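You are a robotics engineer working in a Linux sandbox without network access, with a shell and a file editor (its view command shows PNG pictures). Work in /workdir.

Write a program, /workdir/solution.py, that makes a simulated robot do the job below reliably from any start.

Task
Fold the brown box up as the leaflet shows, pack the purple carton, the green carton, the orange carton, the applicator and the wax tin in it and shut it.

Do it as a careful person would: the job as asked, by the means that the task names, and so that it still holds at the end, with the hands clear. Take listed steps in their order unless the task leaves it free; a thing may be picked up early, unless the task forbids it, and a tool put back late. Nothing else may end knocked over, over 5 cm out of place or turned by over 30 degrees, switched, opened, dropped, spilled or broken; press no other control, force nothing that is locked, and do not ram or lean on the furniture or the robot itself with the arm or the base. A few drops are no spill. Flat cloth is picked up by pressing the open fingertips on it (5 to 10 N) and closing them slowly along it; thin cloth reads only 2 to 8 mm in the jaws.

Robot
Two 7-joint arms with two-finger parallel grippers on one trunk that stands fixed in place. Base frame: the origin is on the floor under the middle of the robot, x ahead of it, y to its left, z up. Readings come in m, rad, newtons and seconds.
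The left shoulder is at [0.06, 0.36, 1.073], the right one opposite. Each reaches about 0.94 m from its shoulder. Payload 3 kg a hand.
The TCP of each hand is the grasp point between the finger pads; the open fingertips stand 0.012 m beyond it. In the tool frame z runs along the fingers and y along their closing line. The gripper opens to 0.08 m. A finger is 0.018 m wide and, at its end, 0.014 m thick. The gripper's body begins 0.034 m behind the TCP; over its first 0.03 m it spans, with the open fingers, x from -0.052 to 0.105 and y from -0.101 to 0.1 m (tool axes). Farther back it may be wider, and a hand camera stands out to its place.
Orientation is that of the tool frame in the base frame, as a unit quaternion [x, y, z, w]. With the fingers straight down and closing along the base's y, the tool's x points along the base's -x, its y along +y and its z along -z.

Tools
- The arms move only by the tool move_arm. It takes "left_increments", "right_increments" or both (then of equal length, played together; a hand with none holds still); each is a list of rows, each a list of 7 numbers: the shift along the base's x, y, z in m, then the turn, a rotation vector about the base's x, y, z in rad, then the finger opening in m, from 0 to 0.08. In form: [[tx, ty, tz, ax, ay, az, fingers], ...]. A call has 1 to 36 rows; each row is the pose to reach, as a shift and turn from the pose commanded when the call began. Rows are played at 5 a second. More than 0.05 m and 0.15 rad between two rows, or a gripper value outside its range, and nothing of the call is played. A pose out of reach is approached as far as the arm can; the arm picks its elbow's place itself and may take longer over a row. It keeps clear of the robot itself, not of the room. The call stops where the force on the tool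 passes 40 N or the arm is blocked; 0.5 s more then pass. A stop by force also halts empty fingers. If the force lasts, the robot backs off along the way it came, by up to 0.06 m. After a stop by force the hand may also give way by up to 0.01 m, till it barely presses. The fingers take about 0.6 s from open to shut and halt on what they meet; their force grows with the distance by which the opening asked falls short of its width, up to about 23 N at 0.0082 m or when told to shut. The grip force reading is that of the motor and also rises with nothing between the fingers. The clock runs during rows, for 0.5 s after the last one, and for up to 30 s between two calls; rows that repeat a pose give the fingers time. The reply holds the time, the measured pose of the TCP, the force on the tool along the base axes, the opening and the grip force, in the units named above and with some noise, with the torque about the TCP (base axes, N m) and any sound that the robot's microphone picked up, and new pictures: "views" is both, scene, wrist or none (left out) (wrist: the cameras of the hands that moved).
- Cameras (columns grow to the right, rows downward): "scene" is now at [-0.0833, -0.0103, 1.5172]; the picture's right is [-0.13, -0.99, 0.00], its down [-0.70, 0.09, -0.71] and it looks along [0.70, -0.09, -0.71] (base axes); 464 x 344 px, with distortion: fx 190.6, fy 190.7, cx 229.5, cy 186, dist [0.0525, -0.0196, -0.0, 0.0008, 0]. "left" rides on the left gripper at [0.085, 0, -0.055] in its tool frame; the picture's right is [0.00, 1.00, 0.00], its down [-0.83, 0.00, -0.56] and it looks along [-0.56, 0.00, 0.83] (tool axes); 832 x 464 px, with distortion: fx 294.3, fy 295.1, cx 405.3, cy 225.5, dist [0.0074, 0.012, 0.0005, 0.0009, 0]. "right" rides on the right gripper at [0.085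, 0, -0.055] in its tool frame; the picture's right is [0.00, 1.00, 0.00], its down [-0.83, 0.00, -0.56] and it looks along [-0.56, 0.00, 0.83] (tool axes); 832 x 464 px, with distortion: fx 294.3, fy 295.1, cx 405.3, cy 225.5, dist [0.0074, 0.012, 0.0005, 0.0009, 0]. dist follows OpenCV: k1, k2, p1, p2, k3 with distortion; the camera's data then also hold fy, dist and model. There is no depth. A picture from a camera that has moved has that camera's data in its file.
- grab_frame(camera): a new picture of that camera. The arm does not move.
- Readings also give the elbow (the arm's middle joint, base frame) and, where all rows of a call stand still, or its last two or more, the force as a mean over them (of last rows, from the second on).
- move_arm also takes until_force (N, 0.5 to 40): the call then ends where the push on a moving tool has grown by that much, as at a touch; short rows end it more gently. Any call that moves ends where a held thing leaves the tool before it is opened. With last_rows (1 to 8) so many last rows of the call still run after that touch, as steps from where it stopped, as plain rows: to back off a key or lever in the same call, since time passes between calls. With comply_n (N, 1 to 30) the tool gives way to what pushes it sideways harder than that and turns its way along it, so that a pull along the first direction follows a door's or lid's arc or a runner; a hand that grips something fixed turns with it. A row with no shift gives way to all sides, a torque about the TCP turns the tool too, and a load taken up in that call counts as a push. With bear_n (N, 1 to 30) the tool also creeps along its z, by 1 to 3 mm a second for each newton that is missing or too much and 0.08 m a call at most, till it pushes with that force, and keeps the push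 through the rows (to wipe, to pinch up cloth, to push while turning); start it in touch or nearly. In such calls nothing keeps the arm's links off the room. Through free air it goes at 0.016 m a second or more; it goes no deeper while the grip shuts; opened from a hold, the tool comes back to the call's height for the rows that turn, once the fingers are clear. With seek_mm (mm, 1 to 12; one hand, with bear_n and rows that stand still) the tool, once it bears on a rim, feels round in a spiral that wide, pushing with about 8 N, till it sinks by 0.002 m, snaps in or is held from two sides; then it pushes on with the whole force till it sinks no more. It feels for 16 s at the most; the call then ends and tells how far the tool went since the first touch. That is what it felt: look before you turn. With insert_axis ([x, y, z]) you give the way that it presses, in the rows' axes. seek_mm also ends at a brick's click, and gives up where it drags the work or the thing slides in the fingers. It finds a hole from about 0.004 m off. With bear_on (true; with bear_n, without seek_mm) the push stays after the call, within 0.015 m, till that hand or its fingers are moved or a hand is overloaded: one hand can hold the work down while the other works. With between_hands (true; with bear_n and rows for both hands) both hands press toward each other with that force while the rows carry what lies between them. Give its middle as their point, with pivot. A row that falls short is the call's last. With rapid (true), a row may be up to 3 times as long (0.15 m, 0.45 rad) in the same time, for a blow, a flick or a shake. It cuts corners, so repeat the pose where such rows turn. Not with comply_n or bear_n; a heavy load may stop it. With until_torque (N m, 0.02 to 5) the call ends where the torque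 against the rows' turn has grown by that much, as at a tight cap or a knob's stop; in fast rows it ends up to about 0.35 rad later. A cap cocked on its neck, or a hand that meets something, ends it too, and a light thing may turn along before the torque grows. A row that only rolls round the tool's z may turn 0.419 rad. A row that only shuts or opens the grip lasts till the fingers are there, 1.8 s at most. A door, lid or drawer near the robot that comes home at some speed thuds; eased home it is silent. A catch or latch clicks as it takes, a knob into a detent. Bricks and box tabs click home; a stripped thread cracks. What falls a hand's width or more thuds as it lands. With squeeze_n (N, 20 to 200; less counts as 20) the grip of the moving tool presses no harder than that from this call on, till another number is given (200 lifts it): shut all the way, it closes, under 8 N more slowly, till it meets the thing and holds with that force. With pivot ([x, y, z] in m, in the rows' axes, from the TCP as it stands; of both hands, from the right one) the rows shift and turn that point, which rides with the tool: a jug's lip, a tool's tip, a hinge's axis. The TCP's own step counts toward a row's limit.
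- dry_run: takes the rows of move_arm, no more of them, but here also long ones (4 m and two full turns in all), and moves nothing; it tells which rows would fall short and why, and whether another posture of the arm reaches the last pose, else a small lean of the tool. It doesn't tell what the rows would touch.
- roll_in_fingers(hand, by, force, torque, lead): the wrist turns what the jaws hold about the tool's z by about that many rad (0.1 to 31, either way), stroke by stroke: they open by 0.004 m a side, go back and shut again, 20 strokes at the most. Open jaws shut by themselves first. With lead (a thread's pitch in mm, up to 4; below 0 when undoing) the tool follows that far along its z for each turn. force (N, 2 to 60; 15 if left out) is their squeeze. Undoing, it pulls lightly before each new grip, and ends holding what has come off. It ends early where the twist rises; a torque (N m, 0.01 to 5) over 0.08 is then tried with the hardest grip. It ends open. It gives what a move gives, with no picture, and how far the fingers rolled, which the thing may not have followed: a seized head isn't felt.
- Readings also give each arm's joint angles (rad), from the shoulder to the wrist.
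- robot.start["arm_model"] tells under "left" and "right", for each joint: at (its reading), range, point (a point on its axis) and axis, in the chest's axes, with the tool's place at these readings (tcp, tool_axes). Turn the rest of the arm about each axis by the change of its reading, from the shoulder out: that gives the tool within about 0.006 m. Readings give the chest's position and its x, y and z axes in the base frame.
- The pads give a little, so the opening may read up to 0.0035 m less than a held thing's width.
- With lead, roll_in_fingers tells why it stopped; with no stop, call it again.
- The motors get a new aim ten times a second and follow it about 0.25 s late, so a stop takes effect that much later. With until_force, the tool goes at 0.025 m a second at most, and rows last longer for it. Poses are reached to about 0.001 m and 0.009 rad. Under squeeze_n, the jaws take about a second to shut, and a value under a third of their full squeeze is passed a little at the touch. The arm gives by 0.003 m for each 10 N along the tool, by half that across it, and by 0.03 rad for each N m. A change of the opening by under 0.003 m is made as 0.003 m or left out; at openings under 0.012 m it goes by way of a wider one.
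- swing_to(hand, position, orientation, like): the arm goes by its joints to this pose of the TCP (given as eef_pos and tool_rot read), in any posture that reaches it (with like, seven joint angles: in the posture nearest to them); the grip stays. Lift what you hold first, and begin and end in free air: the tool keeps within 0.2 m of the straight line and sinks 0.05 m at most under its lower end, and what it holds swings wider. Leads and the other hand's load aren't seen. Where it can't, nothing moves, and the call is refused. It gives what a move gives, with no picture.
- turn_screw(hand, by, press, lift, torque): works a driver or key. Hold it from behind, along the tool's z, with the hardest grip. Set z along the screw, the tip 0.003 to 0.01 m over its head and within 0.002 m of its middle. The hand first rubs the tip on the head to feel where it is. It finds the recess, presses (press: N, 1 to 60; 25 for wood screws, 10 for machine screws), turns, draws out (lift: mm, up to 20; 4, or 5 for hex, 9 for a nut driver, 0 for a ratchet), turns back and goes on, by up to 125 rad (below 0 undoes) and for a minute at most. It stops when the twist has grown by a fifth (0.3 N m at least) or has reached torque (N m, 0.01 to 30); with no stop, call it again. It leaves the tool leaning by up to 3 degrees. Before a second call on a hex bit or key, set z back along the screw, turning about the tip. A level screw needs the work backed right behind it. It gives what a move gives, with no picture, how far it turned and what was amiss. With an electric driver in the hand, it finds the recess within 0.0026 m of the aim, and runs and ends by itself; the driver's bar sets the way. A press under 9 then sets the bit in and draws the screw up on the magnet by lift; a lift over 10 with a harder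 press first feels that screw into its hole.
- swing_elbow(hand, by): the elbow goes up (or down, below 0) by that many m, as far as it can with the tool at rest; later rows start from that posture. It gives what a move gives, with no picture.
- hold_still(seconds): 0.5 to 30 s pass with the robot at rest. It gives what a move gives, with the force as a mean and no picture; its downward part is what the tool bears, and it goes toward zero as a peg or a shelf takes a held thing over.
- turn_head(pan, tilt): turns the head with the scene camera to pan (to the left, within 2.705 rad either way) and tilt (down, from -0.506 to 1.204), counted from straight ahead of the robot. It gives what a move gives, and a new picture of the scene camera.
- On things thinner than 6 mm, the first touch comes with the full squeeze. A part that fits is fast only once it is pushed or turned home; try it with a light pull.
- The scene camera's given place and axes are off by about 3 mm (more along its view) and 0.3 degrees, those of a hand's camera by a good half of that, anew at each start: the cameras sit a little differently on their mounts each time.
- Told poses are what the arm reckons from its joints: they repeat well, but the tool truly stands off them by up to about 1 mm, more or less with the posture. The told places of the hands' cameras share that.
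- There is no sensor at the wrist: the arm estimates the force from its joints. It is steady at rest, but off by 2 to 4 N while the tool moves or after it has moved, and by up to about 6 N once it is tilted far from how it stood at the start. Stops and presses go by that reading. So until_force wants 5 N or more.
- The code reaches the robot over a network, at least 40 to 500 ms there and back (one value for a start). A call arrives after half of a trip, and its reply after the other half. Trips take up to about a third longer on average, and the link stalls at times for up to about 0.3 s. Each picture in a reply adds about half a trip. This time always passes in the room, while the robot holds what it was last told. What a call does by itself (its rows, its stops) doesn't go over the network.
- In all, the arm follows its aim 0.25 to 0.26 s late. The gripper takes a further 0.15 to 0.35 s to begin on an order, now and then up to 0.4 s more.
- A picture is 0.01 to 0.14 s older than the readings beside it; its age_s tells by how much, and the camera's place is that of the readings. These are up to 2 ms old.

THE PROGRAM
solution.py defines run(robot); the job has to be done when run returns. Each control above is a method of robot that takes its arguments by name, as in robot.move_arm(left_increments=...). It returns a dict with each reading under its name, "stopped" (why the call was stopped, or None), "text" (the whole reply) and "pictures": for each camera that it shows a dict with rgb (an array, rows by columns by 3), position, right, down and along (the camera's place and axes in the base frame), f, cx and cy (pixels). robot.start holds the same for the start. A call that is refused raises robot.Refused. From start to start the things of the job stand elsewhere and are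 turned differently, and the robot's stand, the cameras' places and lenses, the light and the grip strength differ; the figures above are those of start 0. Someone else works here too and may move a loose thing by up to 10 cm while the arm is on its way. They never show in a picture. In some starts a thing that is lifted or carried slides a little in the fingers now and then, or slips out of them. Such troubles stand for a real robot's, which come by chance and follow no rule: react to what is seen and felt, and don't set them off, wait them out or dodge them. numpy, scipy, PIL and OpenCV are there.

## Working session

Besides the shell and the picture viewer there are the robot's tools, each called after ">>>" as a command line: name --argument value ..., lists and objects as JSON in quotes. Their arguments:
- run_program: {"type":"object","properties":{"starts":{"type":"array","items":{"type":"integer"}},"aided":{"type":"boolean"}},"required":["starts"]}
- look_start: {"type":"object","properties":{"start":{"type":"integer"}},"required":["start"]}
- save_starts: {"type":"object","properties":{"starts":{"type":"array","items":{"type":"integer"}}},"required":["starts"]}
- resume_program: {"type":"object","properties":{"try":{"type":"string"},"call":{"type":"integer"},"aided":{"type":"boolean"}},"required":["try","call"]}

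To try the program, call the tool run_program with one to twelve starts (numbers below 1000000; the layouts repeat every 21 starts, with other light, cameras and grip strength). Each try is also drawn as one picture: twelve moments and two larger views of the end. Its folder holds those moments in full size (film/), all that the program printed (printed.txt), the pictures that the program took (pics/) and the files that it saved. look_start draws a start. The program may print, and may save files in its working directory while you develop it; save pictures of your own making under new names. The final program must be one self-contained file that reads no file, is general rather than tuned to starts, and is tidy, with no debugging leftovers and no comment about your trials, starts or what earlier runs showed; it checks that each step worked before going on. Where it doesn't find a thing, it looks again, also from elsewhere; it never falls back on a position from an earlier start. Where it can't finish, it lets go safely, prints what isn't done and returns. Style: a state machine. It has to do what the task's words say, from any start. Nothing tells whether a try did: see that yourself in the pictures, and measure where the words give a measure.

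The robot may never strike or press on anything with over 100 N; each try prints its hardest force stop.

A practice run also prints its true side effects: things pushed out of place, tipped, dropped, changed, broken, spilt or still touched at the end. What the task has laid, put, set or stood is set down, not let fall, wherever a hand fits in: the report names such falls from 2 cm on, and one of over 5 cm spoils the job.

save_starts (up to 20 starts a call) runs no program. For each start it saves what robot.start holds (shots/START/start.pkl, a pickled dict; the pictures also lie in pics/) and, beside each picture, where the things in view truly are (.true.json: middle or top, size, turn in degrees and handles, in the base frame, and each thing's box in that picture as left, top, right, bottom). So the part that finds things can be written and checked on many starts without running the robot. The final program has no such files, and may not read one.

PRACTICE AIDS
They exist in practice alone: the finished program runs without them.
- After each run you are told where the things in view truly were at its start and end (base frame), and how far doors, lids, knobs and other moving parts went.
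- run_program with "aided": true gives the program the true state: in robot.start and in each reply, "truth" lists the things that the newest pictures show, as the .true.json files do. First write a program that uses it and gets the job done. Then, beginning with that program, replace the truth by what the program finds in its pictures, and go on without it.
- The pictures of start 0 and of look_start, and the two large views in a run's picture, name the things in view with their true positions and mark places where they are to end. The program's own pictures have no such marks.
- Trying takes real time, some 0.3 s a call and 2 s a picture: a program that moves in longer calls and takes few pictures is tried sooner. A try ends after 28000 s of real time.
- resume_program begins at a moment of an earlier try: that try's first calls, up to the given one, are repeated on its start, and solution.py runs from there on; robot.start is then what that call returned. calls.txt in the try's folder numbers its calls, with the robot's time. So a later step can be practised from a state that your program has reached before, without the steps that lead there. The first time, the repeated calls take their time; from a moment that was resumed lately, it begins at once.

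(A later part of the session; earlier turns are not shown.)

```bash
cd /workdir; ls; ls src keep dev tmp | head -150; wc -l src/*; cat src/build.sh
```

```text
dev
keep
pics
runs
shots
solution.py
src
start0
tmp
dev:
__pycache__
b.sh
base0.py
base1.py
base2.py
c.py
data.py
exp.py
fold1.py
fold2.py
fold3.py
fold4.py
kin.py
l.sh
lib.py
lid.py
m.py
mock.py
off.py
over.py
pack.py
r.sh
s.sh
show.py
steps.py
strokes.py
viz.py

keep:
base0.py
base1.py
base2.py
c.py
c_eyes_old.py
exp.py
final_v1.py
final_v2.py
fold1.py
fold2.py
fold3.py
fold4.py
kin.py
lid.py
m.py
pack.py
src_071
src_081
src_096
src_098
src_099
src_v1
src_v2
steps.py
viz.py

src:
a_geometry.py
b_arms.py
build.sh
c_eyes.py
d_hands.py
e_pack.py
f_job.py
z_dev.py

tmp:
a.png
a.txt
all_right.png
all_scene.png
b.txt
cal.pkl
chroma.py
e.py
e1.py
f.py
fit.py
flip.py
g1.py
g2.py
g3.py
k1.py
lay.py
o0.txt
o1.py
o1.txt
o34.py
o36.py
o5.txt
o55.txt
order.py
p1.py
pl.py
res34.py
resume.py
room.py
s1.py
sol.py
t1.py
v1.py
v2.py
v3.py
v4.py
v5.py
v6.py
v7.py
v8.py
w7.py
watch.py
x1.py
   246 src/a_geometry.py
   175 src/b_arms.py
     3 src/build.sh
   556 src/c_eyes.py
   579 src/d_hands.py
   163 src/e_pack.py
   251 src/f_job.py
   169 src/z_dev.py
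  2142 total
#!/bin/bash
cd /workdir; if [ "$1" = final ]; then cat src/[a-f]_*.py > solution.py; else cat src/[a-f]_*.py src/z_dev.py $2 > solution.py; fi
python3 -c "import solution"
```

```bash
cd /workdir; cat src/a_geometry.py src/b_arms.py
```

```text
"""Folds a mailer box from its flat blank, packs five goods in it and shuts it.

The job is a state machine (class Job). Each state makes one move (class Hands), looks at the
outcome through the wrist cameras (class Eyes) and picks the next state from what it sees.

Places in the room are in metres. Places on the box are in millimetres, in its own axes: X points
to the side wall nearest the robot, Y to the lid, Z up. Angles are in degrees unless noted.
"""
import collections
import contextlib
import enum
import functools
import math
import re

import cv2
import numpy as np
from scipy.spatial.transform import Rotation as Rot

LEFT, RIGHT = 'left', 'right'
OTHER = {LEFT: RIGHT, RIGHT: LEFT}
UP = np.array([0.0, 0.0, 1.0])
TABLE = 0.74        # height of the table top
TIP = 0.012         # from the TCP to the fingertips
CARD = 3.0          # thickness of the card, mm
FLAT = 3.8          # a panel folded less than this lies on the table
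REACH = 0.712       # longest usable stretch of an arm
SHOULDER = {LEFT: np.array([0.06, 0.36, 1.073]), RIGHT: np.array([0.06, -0.36, 1.073])}
WRIST_MIDDLE = {LEFT: -1.45, RIGHT: 1.3}    # middle of each hand's range of turn, rad


class Setback(Exception):
    """A move or a look went wrong; the state may be tried again."""


# ---------------------------------------------------------------------------- geometry

def sind(angle):
    return math.sin(math.radians(angle))


def cosd(angle):
    return math.cos(math.radians(angle))


def tand(angle):
    return math.tan(math.radians(angle))


def atand(y, x):
    return math.degrees(math.atan2(y, x))


def wrap(angle, period=2 * math.pi):
    return (angle + period / 2) % period - period / 2


def unit(v):
    return np.asarray(v, float) / np.linalg.norm(v)


def turn_about(axis, angle):
    return Rot.from_rotvec(np.asarray(axis, float) * math.radians(angle))


def tool_turn(fingers, camera):
    """Orientation with the fingers along one direction and the hand's camera towards another."""
    z = unit(fingers)
    y = unit(np.cross(z, camera))
    return Rot.from_matrix(np.column_stack([np.cross(y, z), y, z]))


def stretch(hand, tip, turn):
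    """How far the arm must stretch to put its fingertips at this pose."""
    z = turn.apply(UP)
    span = tip - 0.219 * z - SHOULDER[hand]
    along = span @ z
    return math.hypot(along, np.linalg.norm(span - along * z) - 0.088)


def hand_yaw(hand, turn):
    """The hand's turn about the vertical, unwrapped to the range of its wrist, rad."""
    back, z = turn.apply([-1, 0, 0]), turn.apply(UP)
    axis = np.cross(z, -UP)
    if np.linalg.norm(axis) > 1e-6:
        back = Rot.from_rotvec(unit(axis) * math.atan2(np.linalg.norm(axis), -z[2])).apply(back)
    return WRIST_MIDDLE[hand] + wrap(math.atan2(back[1], back[0]) - WRIST_MIDDLE[hand])


def leaned(pose, axis, angle, pivot=0.0):
    """The pose tilted about an axis through the point that lies pivot above the fingertips."""
    tilt = turn_about(axis, angle)
    return (pose[0] + UP * pivot - tilt.apply(UP * pivot), tilt * pose[1], *pose[2:])


def lean_needed(hand, poses, axis, pivot=0.0):
    """The least tilt that brings all these poses within reach."""
    for angle in range(40):
        if all(stretch(hand, *leaned(p, axis, angle, pivot)[:2]) <= REACH for p in poses):
            break
    return angle


# ---------------------------------------------------------------------------- the box

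Panel = collections.namedtuple('Panel', 'parent hinge outward outline')


def mirrored(half):
    return half + [(-x, y) for x, y in reversed(half)]


def blank_panels():
    """The panels as they lie in the flat blank. Each outline begins and ends at the hinge."""
    panels = {
        'base': Panel(None, (0, 0), (0, 0), mirrored([(101.5, -91.5), (101.5, 91.5)])),
        'front': Panel('base', (0, -91.5), (0, -1), mirrored([(103, -91.5), (103, -144.5)])),
        'ridge': Panel('front', (0, -144.5), (0, -1), mirrored([(98.6, -144.5), (98.6, -151.5)])),
        'inner': Panel('ridge', (0, -151.5), (0, -1), mirrored(
            [(98.6, -151.5), (96, -202.7), (74, -202.7), (73, -205.7), (42, -205.7), (41, -202.7)])),
        'back': Panel('base', (0, 91.5), (0, 1), mirrored([(101.5, 91.5), (101.5, 144.5)])),
        'lid': Panel('back', (0, 144.5), (0, 1), mirrored([(97, 144.5), (97, 317)])),
        'flap': Panel('lid', (0, 317), (0, 1), mirrored([(93, 317), (81, 362)])),
    }
    side = [(101.5, -88.5), (154.5, -88.5), (154.5, 88.5), (101.5, 88.5)]
    ear = [(104.5, 88.5), (104.5, 148.5), (142.5, 148.5), (152.5, 128.5), (152.5, 88.5)]
    wing = [(97, 151.5), (108, 154), (120, 163), (133, 181.5), (142, 200), (142, 294.5), (97, 310.5)]
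    for name, sx in (('near', 1), ('far', -1)):
        panels[f'{name} side'] = Panel('base', (sx * 101.5, 0), (sx, 0), [(sx * x, y) for x, y in side])
        panels[f'{name} wing'] = Panel('lid', (sx * 97, 255), (sx, 0), [(sx * x, y) for x, y in wing])
        for end, sy in (('front', -1), ('back', 1)):
            panels[f'{name} {end} ear'] = Panel(
                f'{name} side', (sx * 128, sy * 88.5), (0, sy), [(sx * x, sy * y) for x, y in ear])
    return panels


PANELS = blank_panels()
HINGED = list(PANELS)[1:]
SIDES = ['near side', 'far side']
FRONT_EARS = ['far front ear', 'near front ear']
BACK_EARS = ['near back ear', 'far back ear']
WINGS = ['near wing', 'far wing']


class Box:
    """Where the box stands and how far each panel is folded. The yaw is in rad."""

    def __init__(self, x, y, yaw, folds=None):
        self.origin = np.array([x, y, TABLE])
        self.yaw = yaw
        self.turn = Rot.from_euler('z', yaw)
        self.folds = dict(folds or dict.fromkeys(HINGED, 0.0))

    def copy(self, **folds):
        return Box(*self.origin[:2], self.yaw, {**self.folds, **folds})

    def point(self, x, y, z):
        return self.origin + self.turn.apply([x, y, z]) / 1000

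    def way(self, x, y, z):
        return self.turn.apply([x, y, z])

    def local(self, point):
        return self.turn.inv().apply(np.asarray(point) - self.origin) * 1000

    def holds(self, point):
        """Whether the point lies over the box's floor."""
        x, y, _ = self.local(point)
        return abs(x) < 100 and abs(y) < 88

    def lid_point(self, back, lid, x, along, below=0.0):
        """A point of the lid, given the folds of the back wall and of the lid."""
        slope = back + lid
        return self.point(x, 91.5 + 53 * cosd(back) + along * cosd(slope) - below * sind(slope),
                          1.5 + 53 * sind(back) + along * sind(slope) + below * cosd(slope))

    def top(self):
        """The height of the box's highest point."""
        frames = panel_frames(self.folds)
        return TABLE + max((np.array(PANELS[name].outline) @ turn[0, 2, :2] + shift[0, 2]).max()
                           for name, (turn, shift) in frames.items()) / 1000


def panel_frames(folds):
    """The turns and shifts that take each panel from the flat blank to the folded box.

    A fold may be an array of angles; all turns and shifts are stacks.
    """
    frames = {'base': (np.eye(3)[None], np.zeros((1, 3)))}
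    for name in HINGED:
        panel = PANELS[name]
        pivot = np.array([*panel.hinge, CARD / 2])
        fold = Rot.from_rotvec(np.outer(np.radians(folds[name]), np.cross([*panel.outward, 0], UP))).as_matrix()
        turn, shift = frames[panel.parent]
        frames[name] = (turn @ fold, shift + (turn @ (pivot - fold @ pivot)[..., None])[..., 0])
    return frames


class Crease:
    """The upright plane across a crease that lies on the table: mm outward from it and mm up."""

    WIDTH = {'near side': 53, 'far side': 53, 'near wing': 45, 'far wing': 45, 'flap': 45,
             'ridge': 58.5, 'front': 53}

    def __init__(self, box, name, x=0.0, most=90, table_edge=0.0):
        panel = PANELS[name]
        self.origin = box.point(panel.hinge[0] + x, panel.hinge[1], 0)
        self.outward = box.way(*panel.outward, 0)
        self.along = box.way(abs(panel.outward[1]), abs(panel.outward[0]), 0)
        self.width = self.WIDTH[name]
        self.fold = box.folds[name] + (box.folds['inner'] if name == 'ridge' else 0)
        self.most = most    # the fold that a stroke should reach
        self.buckles = name == 'ridge' and self.fold < 6    # a hard pinch would crack the next crease instead
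        self.overhangs = self.point(self.width, 0)[0] < table_edge - 0.02

    def point(self, out, up):
        return self.origin + (self.outward * out + UP * up) / 1000

    def local(self, point):
        return np.array([(point - self.origin) @ self.outward, point[2] - TABLE]) * 1000

    def turn(self, roll):
        """A hand that closes across the crease, its outer finger raised by the roll."""
        return tool_turn(sind(roll) * self.outward - cosd(roll) * UP, self.along)

    def stance(self, inset, roll, gap, height=CARD):
        """The pose whose inner finger stands so far inside the crease."""
        half = gap / 2 + 9
        return self.point(half * cosd(roll) - inset, height + half * sind(roll)), self.turn(roll)

    def edge_in_hand(self, inset, fold, roll):
        """The panel's edge as seen from the inner fingertip: across the jaws and up the fingers."""
        out = inset + self.width * cosd(fold) + 1.5 * sind(fold)
        up = self.width * sind(fold) - 1.5 * cosd(fold) - 1.5
        return out * cosd(roll) + up * sind(roll), up * cosd(roll) - out * sind(roll)

    def gap_at(self, inset, fold, roll):
        """The opening at which the outer finger touches the panel."""
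        if fold < 90 + roll:
            return self.edge_in_hand(inset, fold, roll)[0] - 9
        return (inset * sind(fold) + 1.5 + 1.5 * cosd(fold)) / sind(fold - roll) - 9

    def inset_for(self, roll):
        """The inset at which the outer finger of the open hand touches the panel's edge."""
        return (89 / cosd(roll) - self.width * cosd(self.fold) - 1.5 * sind(self.fold)
                - (self.width * sind(self.fold) - CARD) * tand(roll))


# ---------------------------------------------------------------------------- the arms

class Arms:
    """Moves the fingertips along waypoints (tip, turn[, opening in mm]) and keeps the readings."""

    TRAVEL_HEIGHT = 0.87
    ELBOW_OUT = [-2.0, 0.7, 1.9, 2.4, -0.75, 1.1, -1.3]     # the posture of a parked arm, rad

    def __init__(self, robot):
        self.robot = robot
        self.reply = robot.start
        self.clicked = False    # whether a click has been heard
        self.opening = {h: min(80.0, self.gap(h)) for h in (LEFT, RIGHT)}
        self.aim = {h: self.pose(h) for h in (LEFT, RIGHT)}

    def hear(self, reply):
        self.clicked = self.clicked or 'click' in reply['text']
        return reply

    def pose(self, hand):
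        turn = Rot.from_quat(self.reply[hand + '_tool_rot'])
        return np.array(self.reply[hand + '_eef_pos']) + turn.apply(UP * TIP), turn

    def tip(self, hand):
        return self.pose(hand)[0]

    def force(self, hand):
        return np.array(self.reply[hand + '_force'])

    def gap(self, hand):
        return 1000 * self.reply[hand + '_opening']

    def grip(self, hand):
        return self.reply[hand + '_gripper_force']

    def sync(self, hand):
        self.aim[hand] = self.pose(hand)

    @staticmethod
    def increments(start, poses):
        """The rows of move_arm that lead from start through the poses."""
        tcp = start[0] - start[1].apply(UP * TIP)
        return [[*(tip - turn.apply(UP * TIP) - tcp), *(turn * start[1].inv()).as_rotvec(), gap / 1000]
                for tip, turn, gap in poses]

    def call(self, rows, **options):
        """One move_arm. Tells whether it ran to its end."""
        rows = {h + '_increments': np.array(r, float).tolist() for h, r in rows.items()}
        try:
            self.reply = self.hear(self.robot.move_arm(**rows, views='none', **options))
        except self.robot.Refused as refusal:
            raise Setback(f'a move was refused: {refusal}') from refusal
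        return not self.reply['stopped']

    def interpolate(self, hand, waypoints, step):
        """Poses close enough for rows, turning the way round that the wrist allows."""
        (tip0, turn0), gap = self.aim[hand], self.opening[hand]
        poses = []
        for tip, turn, *opening in waypoints:
            gap = opening[0] if opening else gap
            yaw0, yaw = hand_yaw(hand, turn0), hand_yaw(hand, turn)
            lean0, lean = turn0 * Rot.from_euler('z', yaw0), turn * Rot.from_euler('z', yaw)
            tilt = (lean * lean0.inv()).as_rotvec()
            rows = max(np.linalg.norm(tip - tip0) / step, (np.linalg.norm(tilt) + abs(yaw - yaw0)) / 0.13)
            for s in np.linspace(0, 1, max(1, math.ceil(rows - 1e-6)) + 1)[1:]:
                between = Rot.from_rotvec(tilt * s) * lean0 * Rot.from_euler('z', -yaw0 - (yaw - yaw0) * s)
                poses.append((tip0 + (tip - tip0) * s, between, gap))
            tip0, turn0 = tip, turn
        return poses

    def follow(self, waypoints, step=0.04, laden=False, **options):
        """Plays the waypoints of one or both hands. Tells whether the hands got there.

        Card that slips off a finger stops a call too; only a laden hand stays stopped then.
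        """
        paths = {h: self.interpolate(h, w, step) for h, w in waypoints.items()}
        count = max(len(path) for path in paths.values())
        for path in paths.values():
            path += [path[-1]] * (count - len(path))
        first = 0
        while first < count:
            end = first + 1
            while end < min(count, first + 36) and all(
                    (path[end][1] * self.aim[h][1].inv()).magnitude() < 2.8 for h, path in paths.items()):
                end += 1
            done = self.call({h: self.increments(self.aim[h], path[first:end]) for h, path in paths.items()},
                             **options)
            if not done and not laden and 'held thing' in self.reply['stopped']:
                row = re.search(r'row (\d+)', self.reply['stopped'])
                first = min(end - 1, first + int(row[1]) - 1) if row else end - 1
                for hand in paths:
                    self.sync(hand)
                continue
            for hand, path in paths.items():
                self.aim[hand], self.opening[hand] = path[end - 1][:2], path[end - 1][2]
            if not (done and all(self.arrived(hand) for hand in paths)):
                for hand in paths:
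                    self.sync(hand)
                return False
            first = end
        return True

    def arrived(self, hand):
        (tip, turn), (aim, aim_turn) = self.pose(hand), self.aim[hand]
        give = 0.006 + 0.0007 * np.linalg.norm(self.force(hand))
        return np.linalg.norm(tip - aim) < give and (turn * aim_turn.inv()).magnitude() < 0.08

    def move(self, hand, *waypoints, **options):
        return self.follow({hand: waypoints}, **options)

    def must(self, hand, *waypoints, **options):
        if not self.move(hand, *waypoints, **options):
            raise Setback(f"the {hand} hand did not arrive ({self.reply['stopped'] or 'out of reach'})")
        return True

    def shift(self, hand, by, *opening, **options):
        tip, turn = self.aim[hand]
        return self.move(hand, (tip + by, turn, *opening), **options)

    def set_jaws(self, hand, opening):
        return self.shift(hand, np.zeros(3), opening)

    def rows(self, hand, rows, **options):
        """Plays rows that count from the pose last commanded, as moves in contact need."""
        done = self.call({hand: rows}, **options)
        self.sync(hand)
        self.opening[hand] = 1000 * rows[-1][6]
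        return done

    def nudge(self, hand, shifts, **options):
        return self.rows(hand, [[*by, 0, 0, 0, self.opening[hand] / 1000] for by in shifts], **options)

    def route(self, hand, tip, turn, opening, height=TRAVEL_HEIGHT):
        """Waypoints up, across and down."""
        self.sync(hand)
        here, here_turn = self.aim[hand]
        rise = [(np.array([*here[:2], height]), here_turn)] if here[2] < height - 0.005 else []
        return rise + [(np.array([*tip[:2], max(height, tip[2])]), turn, opening), (tip, turn)]

    def travel(self, hand, tip, turn, opening, height=TRAVEL_HEIGHT):
        self.must(hand, *self.route(hand, tip, turn, opening, height))

    def park(self, hand):
        """Takes the hand up and out to its own side, clear of the other arm and of the view."""
        aside = np.array([0, 1.0 if hand == LEFT else -1.0, 0])
        place, upright = np.array([0.48, 0.40 if hand == LEFT else -0.60, 1.0]), tool_turn(-UP, aside)
        for _ in range(2):
            self.sync(hand)
            tip, turn = self.aim[hand]
            if np.linalg.norm(tip - place) < 0.01:
                break
            risen = np.array([*tip[:2], max(tip[2], 0.86)])
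            away = risen + 0.3 * (place - risen)
            if not self.move(hand, (risen, turn), (away, turn), (place, upright, 80)):
                self.shift(OTHER[hand], 0.05 * (UP - aside))
        if self.cramped(hand) and self.tip(hand)[2] > 0.9:
            with contextlib.suppress(self.robot.Refused):
                self.reply = self.hear(self.robot.swing_to(hand=hand, position=(place + UP * TIP).tolist(),
                                                           orientation=upright.as_quat().tolist(), like=self.ELBOW_OUT))
            self.sync(hand)
        if np.linalg.norm(self.tip(hand) - place) > 0.03:
            raise Setback(f'the {hand} hand could not be parked')

    def cramped(self, hand):
        """Whether the shoulder or the wrist stands so that the arm could not reach across."""
        joints = self.reply[hand + '_joint angles']
        return joints[1] < 0.1 or joints[5] < 0

    def wait(self, seconds):
        self.reply = self.robot.hold_still(seconds=seconds)

    def picture(self, camera):
        return self.hear(self.robot.grab_frame(camera=camera))['pictures'][camera]
```

```bash
cd /workdir; cat src/c_eyes.py
```

```text
# ---------------------------------------------------------------------------- pictures

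STEP, LINE = 0, 1       # the kinds of mark: a step in colour, a dark line
DIRECTIONS = 12
COLOURS = {             # range of hue and least depth of colour
    'wax tin': (-15, 13, 0.4), 'applicator': (13, 48, 0.19), 'purple carton': (45, 92, 0.25),
    'tray': (100, 160, 0.3), 'towel': (160, 205, 0.3), 'green carton': (190, 250, 0.25),
    'orange carton': (-60, -15, 0.48), 'wood': (-100, -54, 0.14),
}


def bell(across, width, along, length=5):
    weights = np.exp(-0.5 * (across / width) ** 2 - 0.5 * (along / length) ** 2).astype(np.float32)
    return weights / weights.sum()


class View:
    """A picture with the pose of its camera. The mount is the camera's error: m and rad, in its own axes."""

    FOCUS = 0.27    # the mount's error turns the camera about the point this far ahead
    WOOD = (0.13, -0.29)    # the logarithms of the wood's red and blue over its green, in white light
    FINGER = np.array([(0.34, 0.24), (0.64, 0.24), (1.3, 0.9), (0.55, 0.9), (0.34, 0.56)])

    def __init__(self, picture, mount=np.zeros(6)):
        axes = np.array([picture[axis] for axis in ('right', 'down', 'along')], float)
        self.told = np.array(picture['position'], float), axes
        self.lens = np.array([[picture['f'], 0, picture['cx']], [0, picture['fy'], picture['cy']], [0, 0, 1]])
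        self.rgb, inside = (cv2.undistort(image, self.lens, np.array(picture['dist'], float))
                            for image in (picture['rgb'], np.full(picture['rgb'].shape[:2], 255, np.uint8)))
        for side in (-1, 1):
            finger = self.FINGER * [side, 1] * self.lens.diagonal()[:2] + self.lens[:2, 2]
            cv2.fillPoly(inside, [finger.astype(np.int32)], 0)
        self.free = cv2.erode(inside, np.ones((9, 9)), borderValue=0) > 250
        self.remount(mount)

    def remount(self, mount):
        position, axes = self.told
        self.axes = Rot.from_rotvec(mount[3:]).as_matrix() @ axes
        self.position = position + mount[:3] @ axes + self.FOCUS * (axes[2] - self.axes[2])

    def project(self, points):
        seen = (points - self.position) @ (self.lens @ self.axes).T
        return seen[..., :2] / np.maximum(seen[..., 2:], 1e-3)

    def from_above(self, image, xs, ys):
        """An image of this view redrawn on the table top: rows along x, columns along y."""
        pixels = self.project(np.stack(np.broadcast_arrays(xs[:, None], ys[None, :], TABLE), -1)).astype(np.float32)
        return cv2.remap(image.astype(np.uint8), pixels[..., 0], pixels[..., 1], cv2.INTER_NEAREST) > 0

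    def spot(self, pixel, z):
        """The point at this height that a pixel shows."""
        ray = np.linalg.solve(self.lens @ self.axes, [*pixel, 1])
        return self.position + ray * (z - self.position[2]) / min(ray[2], -1e-3)

    def brown(self):
        """The pixels that show wood or card."""
        hue, saturation, value = cv2.split(cv2.cvtColor(cv2.blur(self.rgb, (5, 5)), cv2.COLOR_RGB2HSV))
        warm = self.free & (hue > 5) & (hue < 34) & (saturation > 25) & (value > 50)
        return warm & (saturation > 0.55 * np.percentile(saturation[warm], 85)) if warm.sum() > 5000 else self.free

    def colours(self):
        """The hue and the depth of each pixel's colour. The wood tells the colour of the light."""
        rgb = cv2.GaussianBlur(self.rgb, (3, 3), 0)
        log, clipped = np.log(rgb + np.float32(8)), rgb[..., 0] > 250
        log[clipped & (rgb[..., 1] < 220), 0] += 0.12
        chroma = log[..., [0, 2]] - log[..., [1]]
        wood = self.brown & ~clipped if (self.brown & ~clipped).sum() > 3000 else self.brown
        red, blue = cv2.split(chroma - np.median(chroma[wood], 0) + np.float32(self.WOOD))
        return np.degrees(np.arctan2(blue, red)), np.hypot(red, blue)

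    def painted(self, name):
        """The pixels that have the colour of this thing."""
        (hue, depth), (least, most, palest) = self.colours, COLOURS[name]
        return ((hue - least) % 360 < most - least) & (depth > palest) & self.free

    def marks(self):
        """How much each pixel looks like a mark, by kind and direction: sharp maps and spread ones."""
        log = np.log(self.rgb.astype(np.float32) + 12)
        sharp, spread = np.zeros((2, 2, DIRECTIONS, *self.free.shape), np.float32)
        x, y = np.meshgrid(np.arange(-12, 13), np.arange(-12, 13))
        for k in range(DIRECTIONS):
            c, s = cosd(180 * k / DIRECTIONS), sind(180 * k / DIRECTIONS)
            along, across = x * c + y * s, y * c - x * s
            steps = cv2.filter2D(log, -1, across * (bell(across, 0.8, along) / 0.64 - bell(across, 2.2, along) / 6.9))
            usual = steps[::3, ::3][self.brown[::3, ::3]]
            size = np.linalg.norm(usual, axis=1)
            noise = np.linalg.cholesky(np.cov(usual[size <= np.percentile(size, 90)].T) + np.eye(3) * 0.0004 ** 2)
            step = (cv2.transform(steps, np.linalg.inv(noise)) ** 2).sum(2) / 9
            darker = cv2.filter2D(log[..., 1], -1, bell(across, 4, along) - bell(across, 1.6, along))
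            for kind, strength in ((STEP, step), (LINE, (np.maximum(darker, 0) / 0.012) ** 2)):
                mark = np.log1p(np.minimum(strength, 30))
                sharp[kind, k] = (mark - cv2.filter2D(mark, -1, bell(across, 4.5, along, 2))) * self.free
                wide = cv2.dilate(sharp[kind, k], np.ones((5, 5)))
                spread[kind, k] = (wide - cv2.blur(wide, (25, 25))) * self.free
        return sharp, spread

    def match(self, points, tangents, kinds, spread=False):
        """How well marks at these places in the room fit the picture."""
        if not points.size:
            return np.atleast_2d(points[..., 0])
        pixels = self.project(points)
        run = self.project(points + 0.002 * tangents) - pixels
        direction = np.rint(np.arctan2(run[..., 1], run[..., 0]) * DIRECTIONS / math.pi) % DIRECTIONS
        height, width = self.free.shape
        rows = np.clip(pixels[..., 1], 0, height - 1) + (kinds * DIRECTIONS + direction) * height
        maps = self.marks[spread].reshape(-1, width)
        return cv2.remap(maps, *(np.atleast_2d(a).astype(np.float32) for a in (pixels[..., 0], rows)), cv2.INTER_LINEAR)

    def shows(self, points):
        pixels = np.clip(self.project(points), 0, np.array(self.free.shape[::-1]) - 1)
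        column, row = np.moveaxis(pixels.astype(int), -1, 0)
        return self.free[row, column]


# ---------------------------------------------------------------------------- the box in the pictures

Marks = collections.namedtuple('Marks', 'points tangents kinds shown')
SLOTS = {               # dark lines: the slots for the tabs, and the gaps round the lid once it is shut
    'base': [((38, -85.3), (75, -85.3)), ((-38, -85.3), (-75, -85.3))],
    'lid': [((99.7, 150), (99.7, 315)), ((-99.7, 150), (-99.7, 315)), ((-95, 319.3), (95, 319.3))],
}


def pieces(start, end):
    """The middles and directions of short pieces of a line in the flat blank."""
    run = np.subtract(end, start)
    count = max(1, round(np.linalg.norm(run) / 13))
    shares = (np.arange(count) + 0.5) / count
    return [(*(start + share * run), *unit(run)) for share in shares if np.linalg.norm(run) > 6]


def blank_lines():
    """For each panel, the pieces of its cut edges, of its crease and of its slots."""
    lines = {}
    for name, panel in PANELS.items():
        children = [child.outline for child in PANELS.values() if child.parent == name]
        cuts = []
        for start, end in zip(panel.outline, panel.outline[1:]):
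            for piece in pieces(start, end):
                inside = (cv2.pointPolygonTest(np.float32(child), piece[:2], True) for child in children)
                if name != 'base' and max(inside, default=-9) < -1:
                    cuts.append(piece)
        crease = pieces(panel.outline[-1], panel.outline[0]) if panel.parent else []
        slots = [piece for start, end in SLOTS.get(name, []) for piece in pieces(start, end)]
        lines[name] = [np.array(found).reshape(-1, 4) for found in (cuts, crease, slots)]
    return lines


LINES = blank_lines()


def hidden(points, eye, frames):
    """Which of the points lie behind a panel, seen from the eye."""
    behind = np.zeros(points.shape[:2], bool)
    for name, (turn, shift) in frames.items():
        source, target = ((p - shift[:, None]) @ turn - [0, 0, CARD / 2] for p in (eye, points))
        share = target[..., 2:] / (target[..., 2:] - source[..., 2:] + 1e-9)
        hit = (target + share * (source - target))[..., :2]
        corners = cv2.convexHull(np.float32(PANELS[name].outline))[:, 0]
        inward = (np.roll(corners, -1, 0) - corners) @ [[0, 1], [-1, 0]]
        within = (hit @ inward.T > (corners * inward).sum(1)).all(-1)
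        behind |= within & (share[..., 0] > 0) & (share[..., 0] < 1) & (np.abs(target[..., 2]) > 2.2)
    return behind


def box_marks(folds, names, eye):
    """The marks that these panels leave in a picture taken from the eye, all in the box's axes."""
    frames, parts = panel_frames(folds), []
    sources = {name: (eye - shift[:, None]) @ turn for name, (turn, shift) in frames.items()}
    count = max(np.size(fold) for fold in folds.values())

    def add(lines, height, kind, shown, inward=0.0):
        flat = np.column_stack([lines[:, :2], np.full(len(lines), height)]) - inward
        points = np.broadcast_to(flat @ np.swapaxes(turn, 1, 2) + shift[:, None], (count, len(lines), 3))
        tangents = np.broadcast_to(lines[:, 2:] @ np.swapaxes(turn, 1, 2)[:, :2], points.shape)
        parts.append((points, tangents, np.full(points.shape[:2], kind), np.broadcast_to(shown, points.shape[:2])))

    for name in names:
        (turn, shift), (cuts, crease, slots), panel = frames[name], LINES[name], PANELS[name]
        inner_face = sources[name][..., 2] > CARD / 2
        middle = np.mean(panel.outline, 0)
        normals = cuts[:, [3, 2]] * [1, -1]
        normals *= np.sign(((cuts[:, :2] - middle) * normals).sum(1, keepdims=True))
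        sight = sources[name] - np.column_stack([cuts[:, :2], np.zeros(len(cuts))])
        cut_face = (sight[..., :2] * normals).sum(-1) > 0.3 * np.linalg.norm(sight, axis=-1)
        add(cuts, CARD, STEP, inner_face | cut_face)
        add(cuts, 0, STEP, ~inner_face | cut_face)
        add(slots, CARD / 2, LINE, inner_face if name == 'base' else turn[:, 2, 2:] < -0.99)
        if panel.parent:
            fold = np.reshape(folds[name], (-1, 1))
            corner = np.tan(np.radians(np.minimum(fold, 100) / 2))[..., None] * CARD / 2 * [*panel.outward, 0]
            groove = inner_face & (sources[panel.parent][..., 2] > CARD / 2)
            add(crease, CARD, LINE, groove, -corner)
            add(crease, CARD, STEP, groove & (fold > 25), -corner)
            add(crease, 0, STEP, ~inner_face & (fold > 25), corner / 2)
    points, tangents, kinds, shown = (np.concatenate(part, 1) for part in zip(*parts))
    return Marks(points, tangents, kinds, shown & ~hidden(points, eye, frames))


def family(*names):
    """These panels and all that hang on them."""
    found = list(names)
    for name in HINGED:
        if PANELS[name].parent in found and name not in found:
            found.append(name)
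    return found


def climb(score, start, spans, rounds=4):
    """Raises the score by scanning one coordinate after the other, over ever shorter spans."""
    best = np.array(start, float)
    for shrink in 0.55 ** np.arange(rounds):
        for step in np.diag(spans) * shrink / 5:
            best = max((best + k * step for k in (0, -1, 1, -2, 2, -3, 3, -4, 4, -5, 5)), key=score)
    return best


class BoxFit:
    """Lays the box over some views until its edges and creases lie on those in the pictures."""

    FAIR = 0.45     # the least quality of a fit that is believed
    SURE = 0.75     # the quality at which no better fit is sought

    def __init__(self, views, box, open_lid=False):
        self.views, self.box = views, box.copy()
        self.most = {**dict.fromkeys(HINGED, 125), 'back': 95, 'lid': 78 if open_lid else 100}

    def pose(self):
        return np.array([*self.box.origin[:2], self.box.yaw])

    def shown_marks(self, names, every=1):
        found = [box_marks(self.box.folds, names, self.box.local(view.position)) for view in self.views]
        return [[part[marks.shown][::every] for part in marks[:3]] for marks in found]

    def matches(self, marks, poses, spread=False):
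        """For each pose (x, y, yaw) of the box, the match of each mark."""
        poses = np.atleast_2d(poses)
        turns = Rot.from_euler('z', -poses[:, 2:]).as_matrix()
        origins = np.column_stack([poses[:, :2], np.full(len(poses), TABLE)])[:, None]
        return np.hstack([view.match(points @ turns / 1000 + origins, tangents @ turns, kinds, spread)
                          for view, (points, tangents, kinds) in zip(self.views, marks)])

    def search(self, names, reach, swing):
        """Tries all poses within reach (m) and swing of the present one."""
        shifts = np.arange(-reach, reach + 0.001, 0.004)
        grid = np.stack(np.meshgrid(shifts, shifts, [0.0]), -1).reshape(-1, 3) + self.pose()
        marks, peaks = self.shown_marks(names, 3), []
        for turn in np.radians(np.arange(-swing, swing + 0.1, 1.5)):
            scores = self.matches(marks, grid + [0, 0, turn], True).sum(1)
            peaks += [(scores[k], *(grid[k] + [0, 0, turn])) for k in np.argsort(scores)[-2:]]
        marks = self.shown_marks(names)

        def score(pose):
            return self.matches(marks, pose).sum()

        best = max((climb(score, peak[1:], [0.004, 0.004, 0.018]) for peak in sorted(peaks)[-5:]), key=score)
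        self.box = Box(*best, self.box.folds)

    def polish(self):
        marks = self.shown_marks(PANELS)
        best = climb(lambda pose: self.matches(marks, pose).sum(), self.pose(), [0.001, 0.001, 0.005], 3)
        self.box = Box(*best, self.box.folds)

    def calibrate(self, mount):
        """Fits the camera's mount together with the pose, and gives the mount."""
        marks = self.shown_marks(PANELS)

        def score(values):
            for view in self.views:
                view.remount(values[3:])
            return self.matches(marks, values[:3]).sum() - ((values[3:] / 0.003) ** 2).sum()

        best = np.concatenate([self.pose(), mount])
        for _ in range(2):
            best = climb(score, best, [0.004, 0.004, 0.012] + [0.005] * 3 + [0.006] * 3, 5)
        score(best)
        self.box = Box(*best[:3], self.box.folds)
        return best[3:]

    def scan(self, names, stiffness):
        """Tries all folds of one panel or two. Each degree away from the present fold costs the stiffness."""
        step = 1 if len(names) == 1 else 3
        grids = np.meshgrid(*(self.box.folds[name] + np.arange(-135, 135, step) for name in names))
        possible = np.all([(grid > -9) & (grid < self.most[name]) for name, grid in zip(names, grids)], 0)
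        tried = {name: grid[possible] for name, grid in zip(names, grids)}
        scores = -stiffness * sum(np.minimum(np.abs(folds - self.box.folds[name]), 30) for name, folds in tried.items())
        turn = self.box.turn.as_matrix().T
        for view in self.views:
            marks = box_marks({**self.box.folds, **tried}, family(*names), self.box.local(view.position))
            match = view.match(marks.points @ turn / 1000 + self.box.origin, marks.tangents @ turn, marks.kinds)
            scores = scores + (match * marks.shown).sum(1)
        self.box.folds.update({name: float(folds[np.argmax(scores)]) for name, folds in tried.items()})

    def settle(self, box, groups, moved):
        """Fits the folds of these groups of panels, then all folds. Gives the quality and the box."""
        self.box = box.copy()
        for group in groups:
            self.scan(group, 0.03)
        self.polish()
        for name in HINGED:
            self.scan([name], 0.1 if name in moved else 1.5)
        self.polish()
        whole = self.quality(PANELS)
        return (whole if self.quality(family(*moved) or PANELS) > self.FAIR else 0), self.box

    def track(self, moved):
        """Finds the box near where it was, with these panels folded anyhow. Tells whether it did."""
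        still = [name for name in PANELS if name not in family(*moved)]
        singles = [[name] for name in moved]
        chains = [[PANELS[name].parent, name] for name in moved if PANELS[name].parent in moved]
        before, best = self.box, (0, self.box)
        ajar = [(PANELS, 0.024, 6, gape) for gape in (16, 26, 8) if 'lid' in moved]
        for names, reach, swing, gape in ((still, 0.048, 12, 0), (PANELS, 0.048, 12, 0), *ajar, (still, 0.16, 42, 0)):
            self.box = before.copy(lid=before.folds['lid'] - gape)
            self.search(names, reach, swing)
            if self.quality(names) > self.FAIR:
                found = self.box
                fits = [self.settle(found, first + singles, moved) for first in ([chains, []] if chains else [[]])]
                best = max(best, *fits, key=lambda fit: fit[0])
            if best[0] > self.SURE:
                break
        self.box = best[1]
        return best[0] > self.FAIR

    def quality(self, names):
        """The mean match of the marks that these panels should leave in the pictures."""
        marks = self.shown_marks(names)
        seen = sum(view.shows(self.box.origin + self.box.turn.apply(points) / 1000).sum()
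                   for view, (points, _, _) in zip(self.views, marks) if len(points))
        return self.matches(marks, self.pose()).sum() / (seen + 10)


# ---------------------------------------------------------------------------- the goods in the pictures

GOODS = {'purple carton': (75, 28, 26), 'green carton': (70, 40, 18), 'orange carton': (80, 26, 20),
         'applicator': (70, 32, 22), 'wax tin': (45, 45, 20)}
TIN = 'wax tin'
Good = collections.namedtuple('Good', 'name foot yaw size')     # the foot is the middle of its underside


def good_corners(name, size):
    """The corners of a good from its foot, mm. Of the tin only the red lid counts."""
    if name == TIN:
        return np.array([(cosd(a) / 2, sind(a) / 2, z) for a in range(0, 360, 15) for z in (0.65, 1)]) * size
    return np.array([(x, y, z) for x in (-0.5, 0.5) for y in (-0.5, 0.5) for z in (0, 1)]) * size


class GoodFit:
    """Lays a good over some views until its outline holds most of its colour and of its label."""

    def __init__(self, views, name):
        self.views, self.name = views, name
        self.own = [view.painted(name) for view in views]
        self.weights = []
        for view, own in zip(views, self.own):
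            other = functools.reduce(np.logical_or, map(view.painted, GOODS))
            green = cv2.blur(view.rgb[..., 1], (5, 5))
            label = (view.colours[1] < 0.17) & (green > 0.7 * np.median(green[view.brown]))
            cases = [own, ~view.free, label, view.painted('tray'), view.painted('wood'), other]
            weights = [1, 0, 0.7 if 'carton' in name else 0.1, -1, -0.2 if 'orange' in name else -1, -0.4]
            self.weights.append(np.select(cases, weights, 0.2).astype(np.float32))

    def blotches(self):
        """Where patches of the good's colour lie."""
        found = []
        for view, own in zip(self.views, self.own):
            _, _, stats, middles = cv2.connectedComponentsWithStats(cv2.erode(own.astype(np.uint8), np.ones((2, 2))))
            for k in 1 + np.argsort(-stats[1:, cv2.CC_STAT_AREA])[:4]:
                spot = view.spot(middles[k], TABLE + 0.02)
                if stats[k, cv2.CC_STAT_AREA] > 25 and all(np.linalg.norm(spot - other) > 0.03 for other in found):
                    found.append(spot)
        return found

    def cover(self, corners):
        """For each view, the weights within the outline, its pixels in sight and its area."""
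        found = np.zeros((len(self.views), 3))
        for k, (view, weights) in enumerate(zip(self.views, self.weights)):
            pixels = np.clip(view.project(corners), -999, 1999)
            (left, top), (right, bottom) = np.maximum([pixels.min(0), pixels.max(0) + 2], 0).astype(int)
            patch = weights[top:bottom, left:right]
            if patch.size:
                hull = cv2.convexHull(np.int32((pixels - [left, top]) * 16))
                inside = patch[cv2.fillConvexPoly(np.zeros(patch.shape, np.uint8), hull, 1, shift=4) > 0]
                found[k] = inside.sum(), np.count_nonzero(inside), cv2.contourArea(hull) / 256
        return found

    def find(self, possible, floor_at):
        """The good that fits best at a possible place, upright or on its side, or None."""
        spots = list(filter(possible, self.blotches()))
        length, width, height = GOODS[self.name]
        tin, tries, postures = self.name == TIN, [], [((length, width, height), 1.0)]
        if width - height > 3 and not tin:
            postures.append(((length, height, width), 0.87))
        for size, trust in postures:
            corners = good_corners(self.name, size) / 1000
            for spot in spots:

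                def cover(pose, corners=corners, z=floor_at(spot)):
                    c, s = cosd(pose[2]), sind(pose[2])
                    return self.cover(corners @ [[c, s, 0], [-s, c, 0], [0, 0, 1]] + [*pose[:2], z])

                def score(pose, cover=cover, trust=trust):
                    return cover(pose)[:, 0].sum() * trust

                for yaw in (0,) if tin else (0, 45, 90, 135):
                    pose = climb(score, [*spot[:2], yaw], [0.025, 0.025, 30], 1)
                    tries.append((score(pose), pose, size, score, cover))
        best, most = None, 0
        for _, pose, size, score, cover in sorted(tries, key=lambda found: -found[0])[:4]:
            pose = climb(score, pose, [0.012, 0.012, 16], 5)
            weight, seen, area = cover(pose).T
            if score(pose) > most and possible(pose):
                whole = ((weight > 0.4 * seen) & (seen > 0.97 * area) & (area > 250)).any()
                best = Good(self.name, np.array([*pose[:2], floor_at(pose)]), pose[2], size) if whole else None
                most = score(pose)
        return best


# ---------------------------------------------------------------------------- looking

Room = collections.namedtuple('Room', 'edge tray towel')


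def largest_patch(mask):
    mask = cv2.morphologyEx(mask.astype(np.uint8), cv2.MORPH_OPEN, np.ones((3, 3)))
    count, labels, stats, _ = cv2.connectedComponentsWithStats(mask)
    return labels == 1 + np.argmax(stats[1:, cv2.CC_STAT_AREA]) if count > 1 else mask > 0


def measure_room(views):
    """The table's near edge and the points that the tray and the towel cover."""
    xs, ys = np.arange(0.44, 1.0, 0.002), np.arange(-0.95, 0.45, 0.002)
    grid = np.stack(np.meshgrid(xs, ys, indexing='ij'), -1)
    tray = towel = np.zeros(grid.shape[:2], bool)
    edges = []
    for view in views:
        tray = tray | largest_patch(view.from_above(view.painted('tray'), xs, ys) & (ys > -0.25))
        towel = towel | largest_patch(view.from_above(view.painted('towel'), xs, ys) & (ys < -0.35))
        wood = view.from_above(view.brown, xs, ys).astype(np.uint8)
        first = cv2.morphologyEx(wood, cv2.MORPH_OPEN, np.ones((7, 7))).argmax(0)
        in_sight = view.from_above(view.free, xs, ys)[first - 3, np.arange(len(ys))]
        edges += list(xs[first[(first > 2) & in_sight & (xs[first] < view.position[0])]])
    if len(edges) < 50 or tray.sum() < 2000:
        raise Setback("the table's edge or the tray is not in sight")
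    counts = np.convolve(np.histogram(edges, xs - 0.001)[0], np.ones(3), 'same')
    return Room(xs[np.argmax(counts)], grid[tray], grid[towel])


class Eyes:
    """Takes the wrist cameras where they see best and finds the box and the goods."""

    AHEAD = np.array([1.0, 0, 0])

    def __init__(self, arms):
        self.arms = arms
        self.mount = {LEFT: np.zeros(6), RIGHT: np.zeros(6)}
        self.room = None
        self.views = []     # the latest views of the box

    def view(self, hand):
        return View(self.arms.picture(hand), self.mount[hand])

    def view_from(self, hand, position, heading, slant=22):
        """Takes the hand's camera to a position, slanted from the vertical towards the heading."""
        turn = tool_turn(heading * sind(slant - 34) - UP * cosd(slant - 34), -heading)
        tip = position + turn.apply([-0.085, 0, 0.055 + TIP])
        while stretch(hand, tip, turn) > REACH - 0.015:
            tip += unit((SHOULDER[hand] - tip) * [1, 1, 0]) * 0.005
        self.arms.travel(hand, tip, turn, 80, height=tip[2])
        return self.view(hand)

    def view_box(self, box, x, y, heading):
        position = box.point(x, y, 0)
        position[2] = max(TABLE + 0.25, box.top() + 0.14)
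        return self.view_from(RIGHT, position, box.way(*heading, 0))

    def survey(self):
        """Finds the flat blank, fits the right camera's mount to it and measures the room."""
        wide = []
        for y in (-0.25, -0.05, -0.45):
            wide.append(self.view_from(RIGHT, np.array([0.6, y, TABLE + 0.33]), self.AHEAD, 14))
            fit = BoxFit(wide, Box(0.7, -0.2, math.pi))
            fit.search(PANELS, 0.22, 42)
            if fit.quality(PANELS) > fit.FAIR:
                break
        else:
            raise Setback('the blank is not in sight')
        close = [self.view_box(fit.box, *place) for place in ((80, 60, (-1, 0)), (0, 60, (0, -1)), (-80, 60, (1, 0)))]
        close.append(self.view_from(RIGHT, np.array([0.6, fit.box.origin[1] - 0.33, TABLE + 0.3]), self.AHEAD, 14))
        fit = BoxFit(close, fit.box)
        fit.search(PANELS, 0.012, 3)
        self.mount[RIGHT] = fit.calibrate(np.zeros(6))
        if fit.quality(PANELS) < 0.7:
            self.mount[RIGHT] = np.zeros(6)
            raise Setback('the blank does not lie still')
        self.arms.park(RIGHT)
        left = self.view_from(LEFT, np.array([0.6, 0.1, TABLE + 0.33]), self.AHEAD, 16)
        self.room = measure_room([*wide, close[-1], left])
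        return fit.box

    def look(self, box, focus, moved):
        """The box as it stands now. The views centre on the focus, a Y of the box."""
        self.arms.park(LEFT)
        if self.arms.cramped(RIGHT):
            self.arms.park(RIGHT)
        for places in (((-70, 80, (0, -1)), (80, -40, (-1, 0))), ((60, 130, (0, -1)), (-80, 0, (1, 0)))):
            self.views = [self.view_box(box, x, focus + y, heading) for x, y, heading in places]
            fit = BoxFit(self.views, box, open_lid='lid' in moved and len(self.goods_showing(box)) > 1)
            if fit.track(moved):
                return fit.box
        raise Setback('the box is not found')

    def find_good(self, name, views, box, near=None):
        tray = cv2.convexHull(np.float32(self.room.tray))

        def floor_at(spot):
            if cv2.pointPolygonTest(tray, (float(spot[0]), float(spot[1])), False) > 0:
                return TABLE + 0.004
            return TABLE + CARD / 1000 * box.holds([*spot[:2], TABLE])

        def possible(spot):
            return (self.room.edge < spot[0] < 1.0 and -0.6 < spot[1] < 0.36
                    and (near is None or np.linalg.norm(spot[:2] - near[:2]) < 0.07))

        return GoodFit(views, name).find(possible, floor_at)

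    def goods_showing(self, box):
        """The goods that the latest views show in the box."""
        goods = (self.find_good(name, self.views, box) for name in GOODS)
        return [good for good in goods if good and box.holds(good.foot)]

    def find_goods(self, box, packed):
        """All the goods, in the latest views of the box or else in new ones of the tray.

        A good that was seen packed is still there if another one now hides it.
        """
        goods = {name: self.find_good(name, self.views, box) for name in GOODS}
        seen = [good.foot for good in goods.values() if good]
        for good in packed:
            if not goods[good.name] and any(np.linalg.norm(foot - good.foot) < 0.03 for foot in seen):
                goods[good.name] = good
        x, y = self.room.tray.mean(0)
        for position in ((x - 0.1, y), (x - 0.2, y - 0.15), (x - 0.15, y + 0.12), None):
            missing = [name for name, good in goods.items() if good is None]
            if not missing:
                return list(goods.values())
            if position is None:
                raise Setback(f'the {missing[0]} is not in sight')
            self.arms.park(RIGHT)
            view = self.view_from(LEFT, np.array([*position, TABLE + 0.28]), self.AHEAD, 22)
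            goods.update({name: self.find_good(name, [view], box) for name in missing})
```

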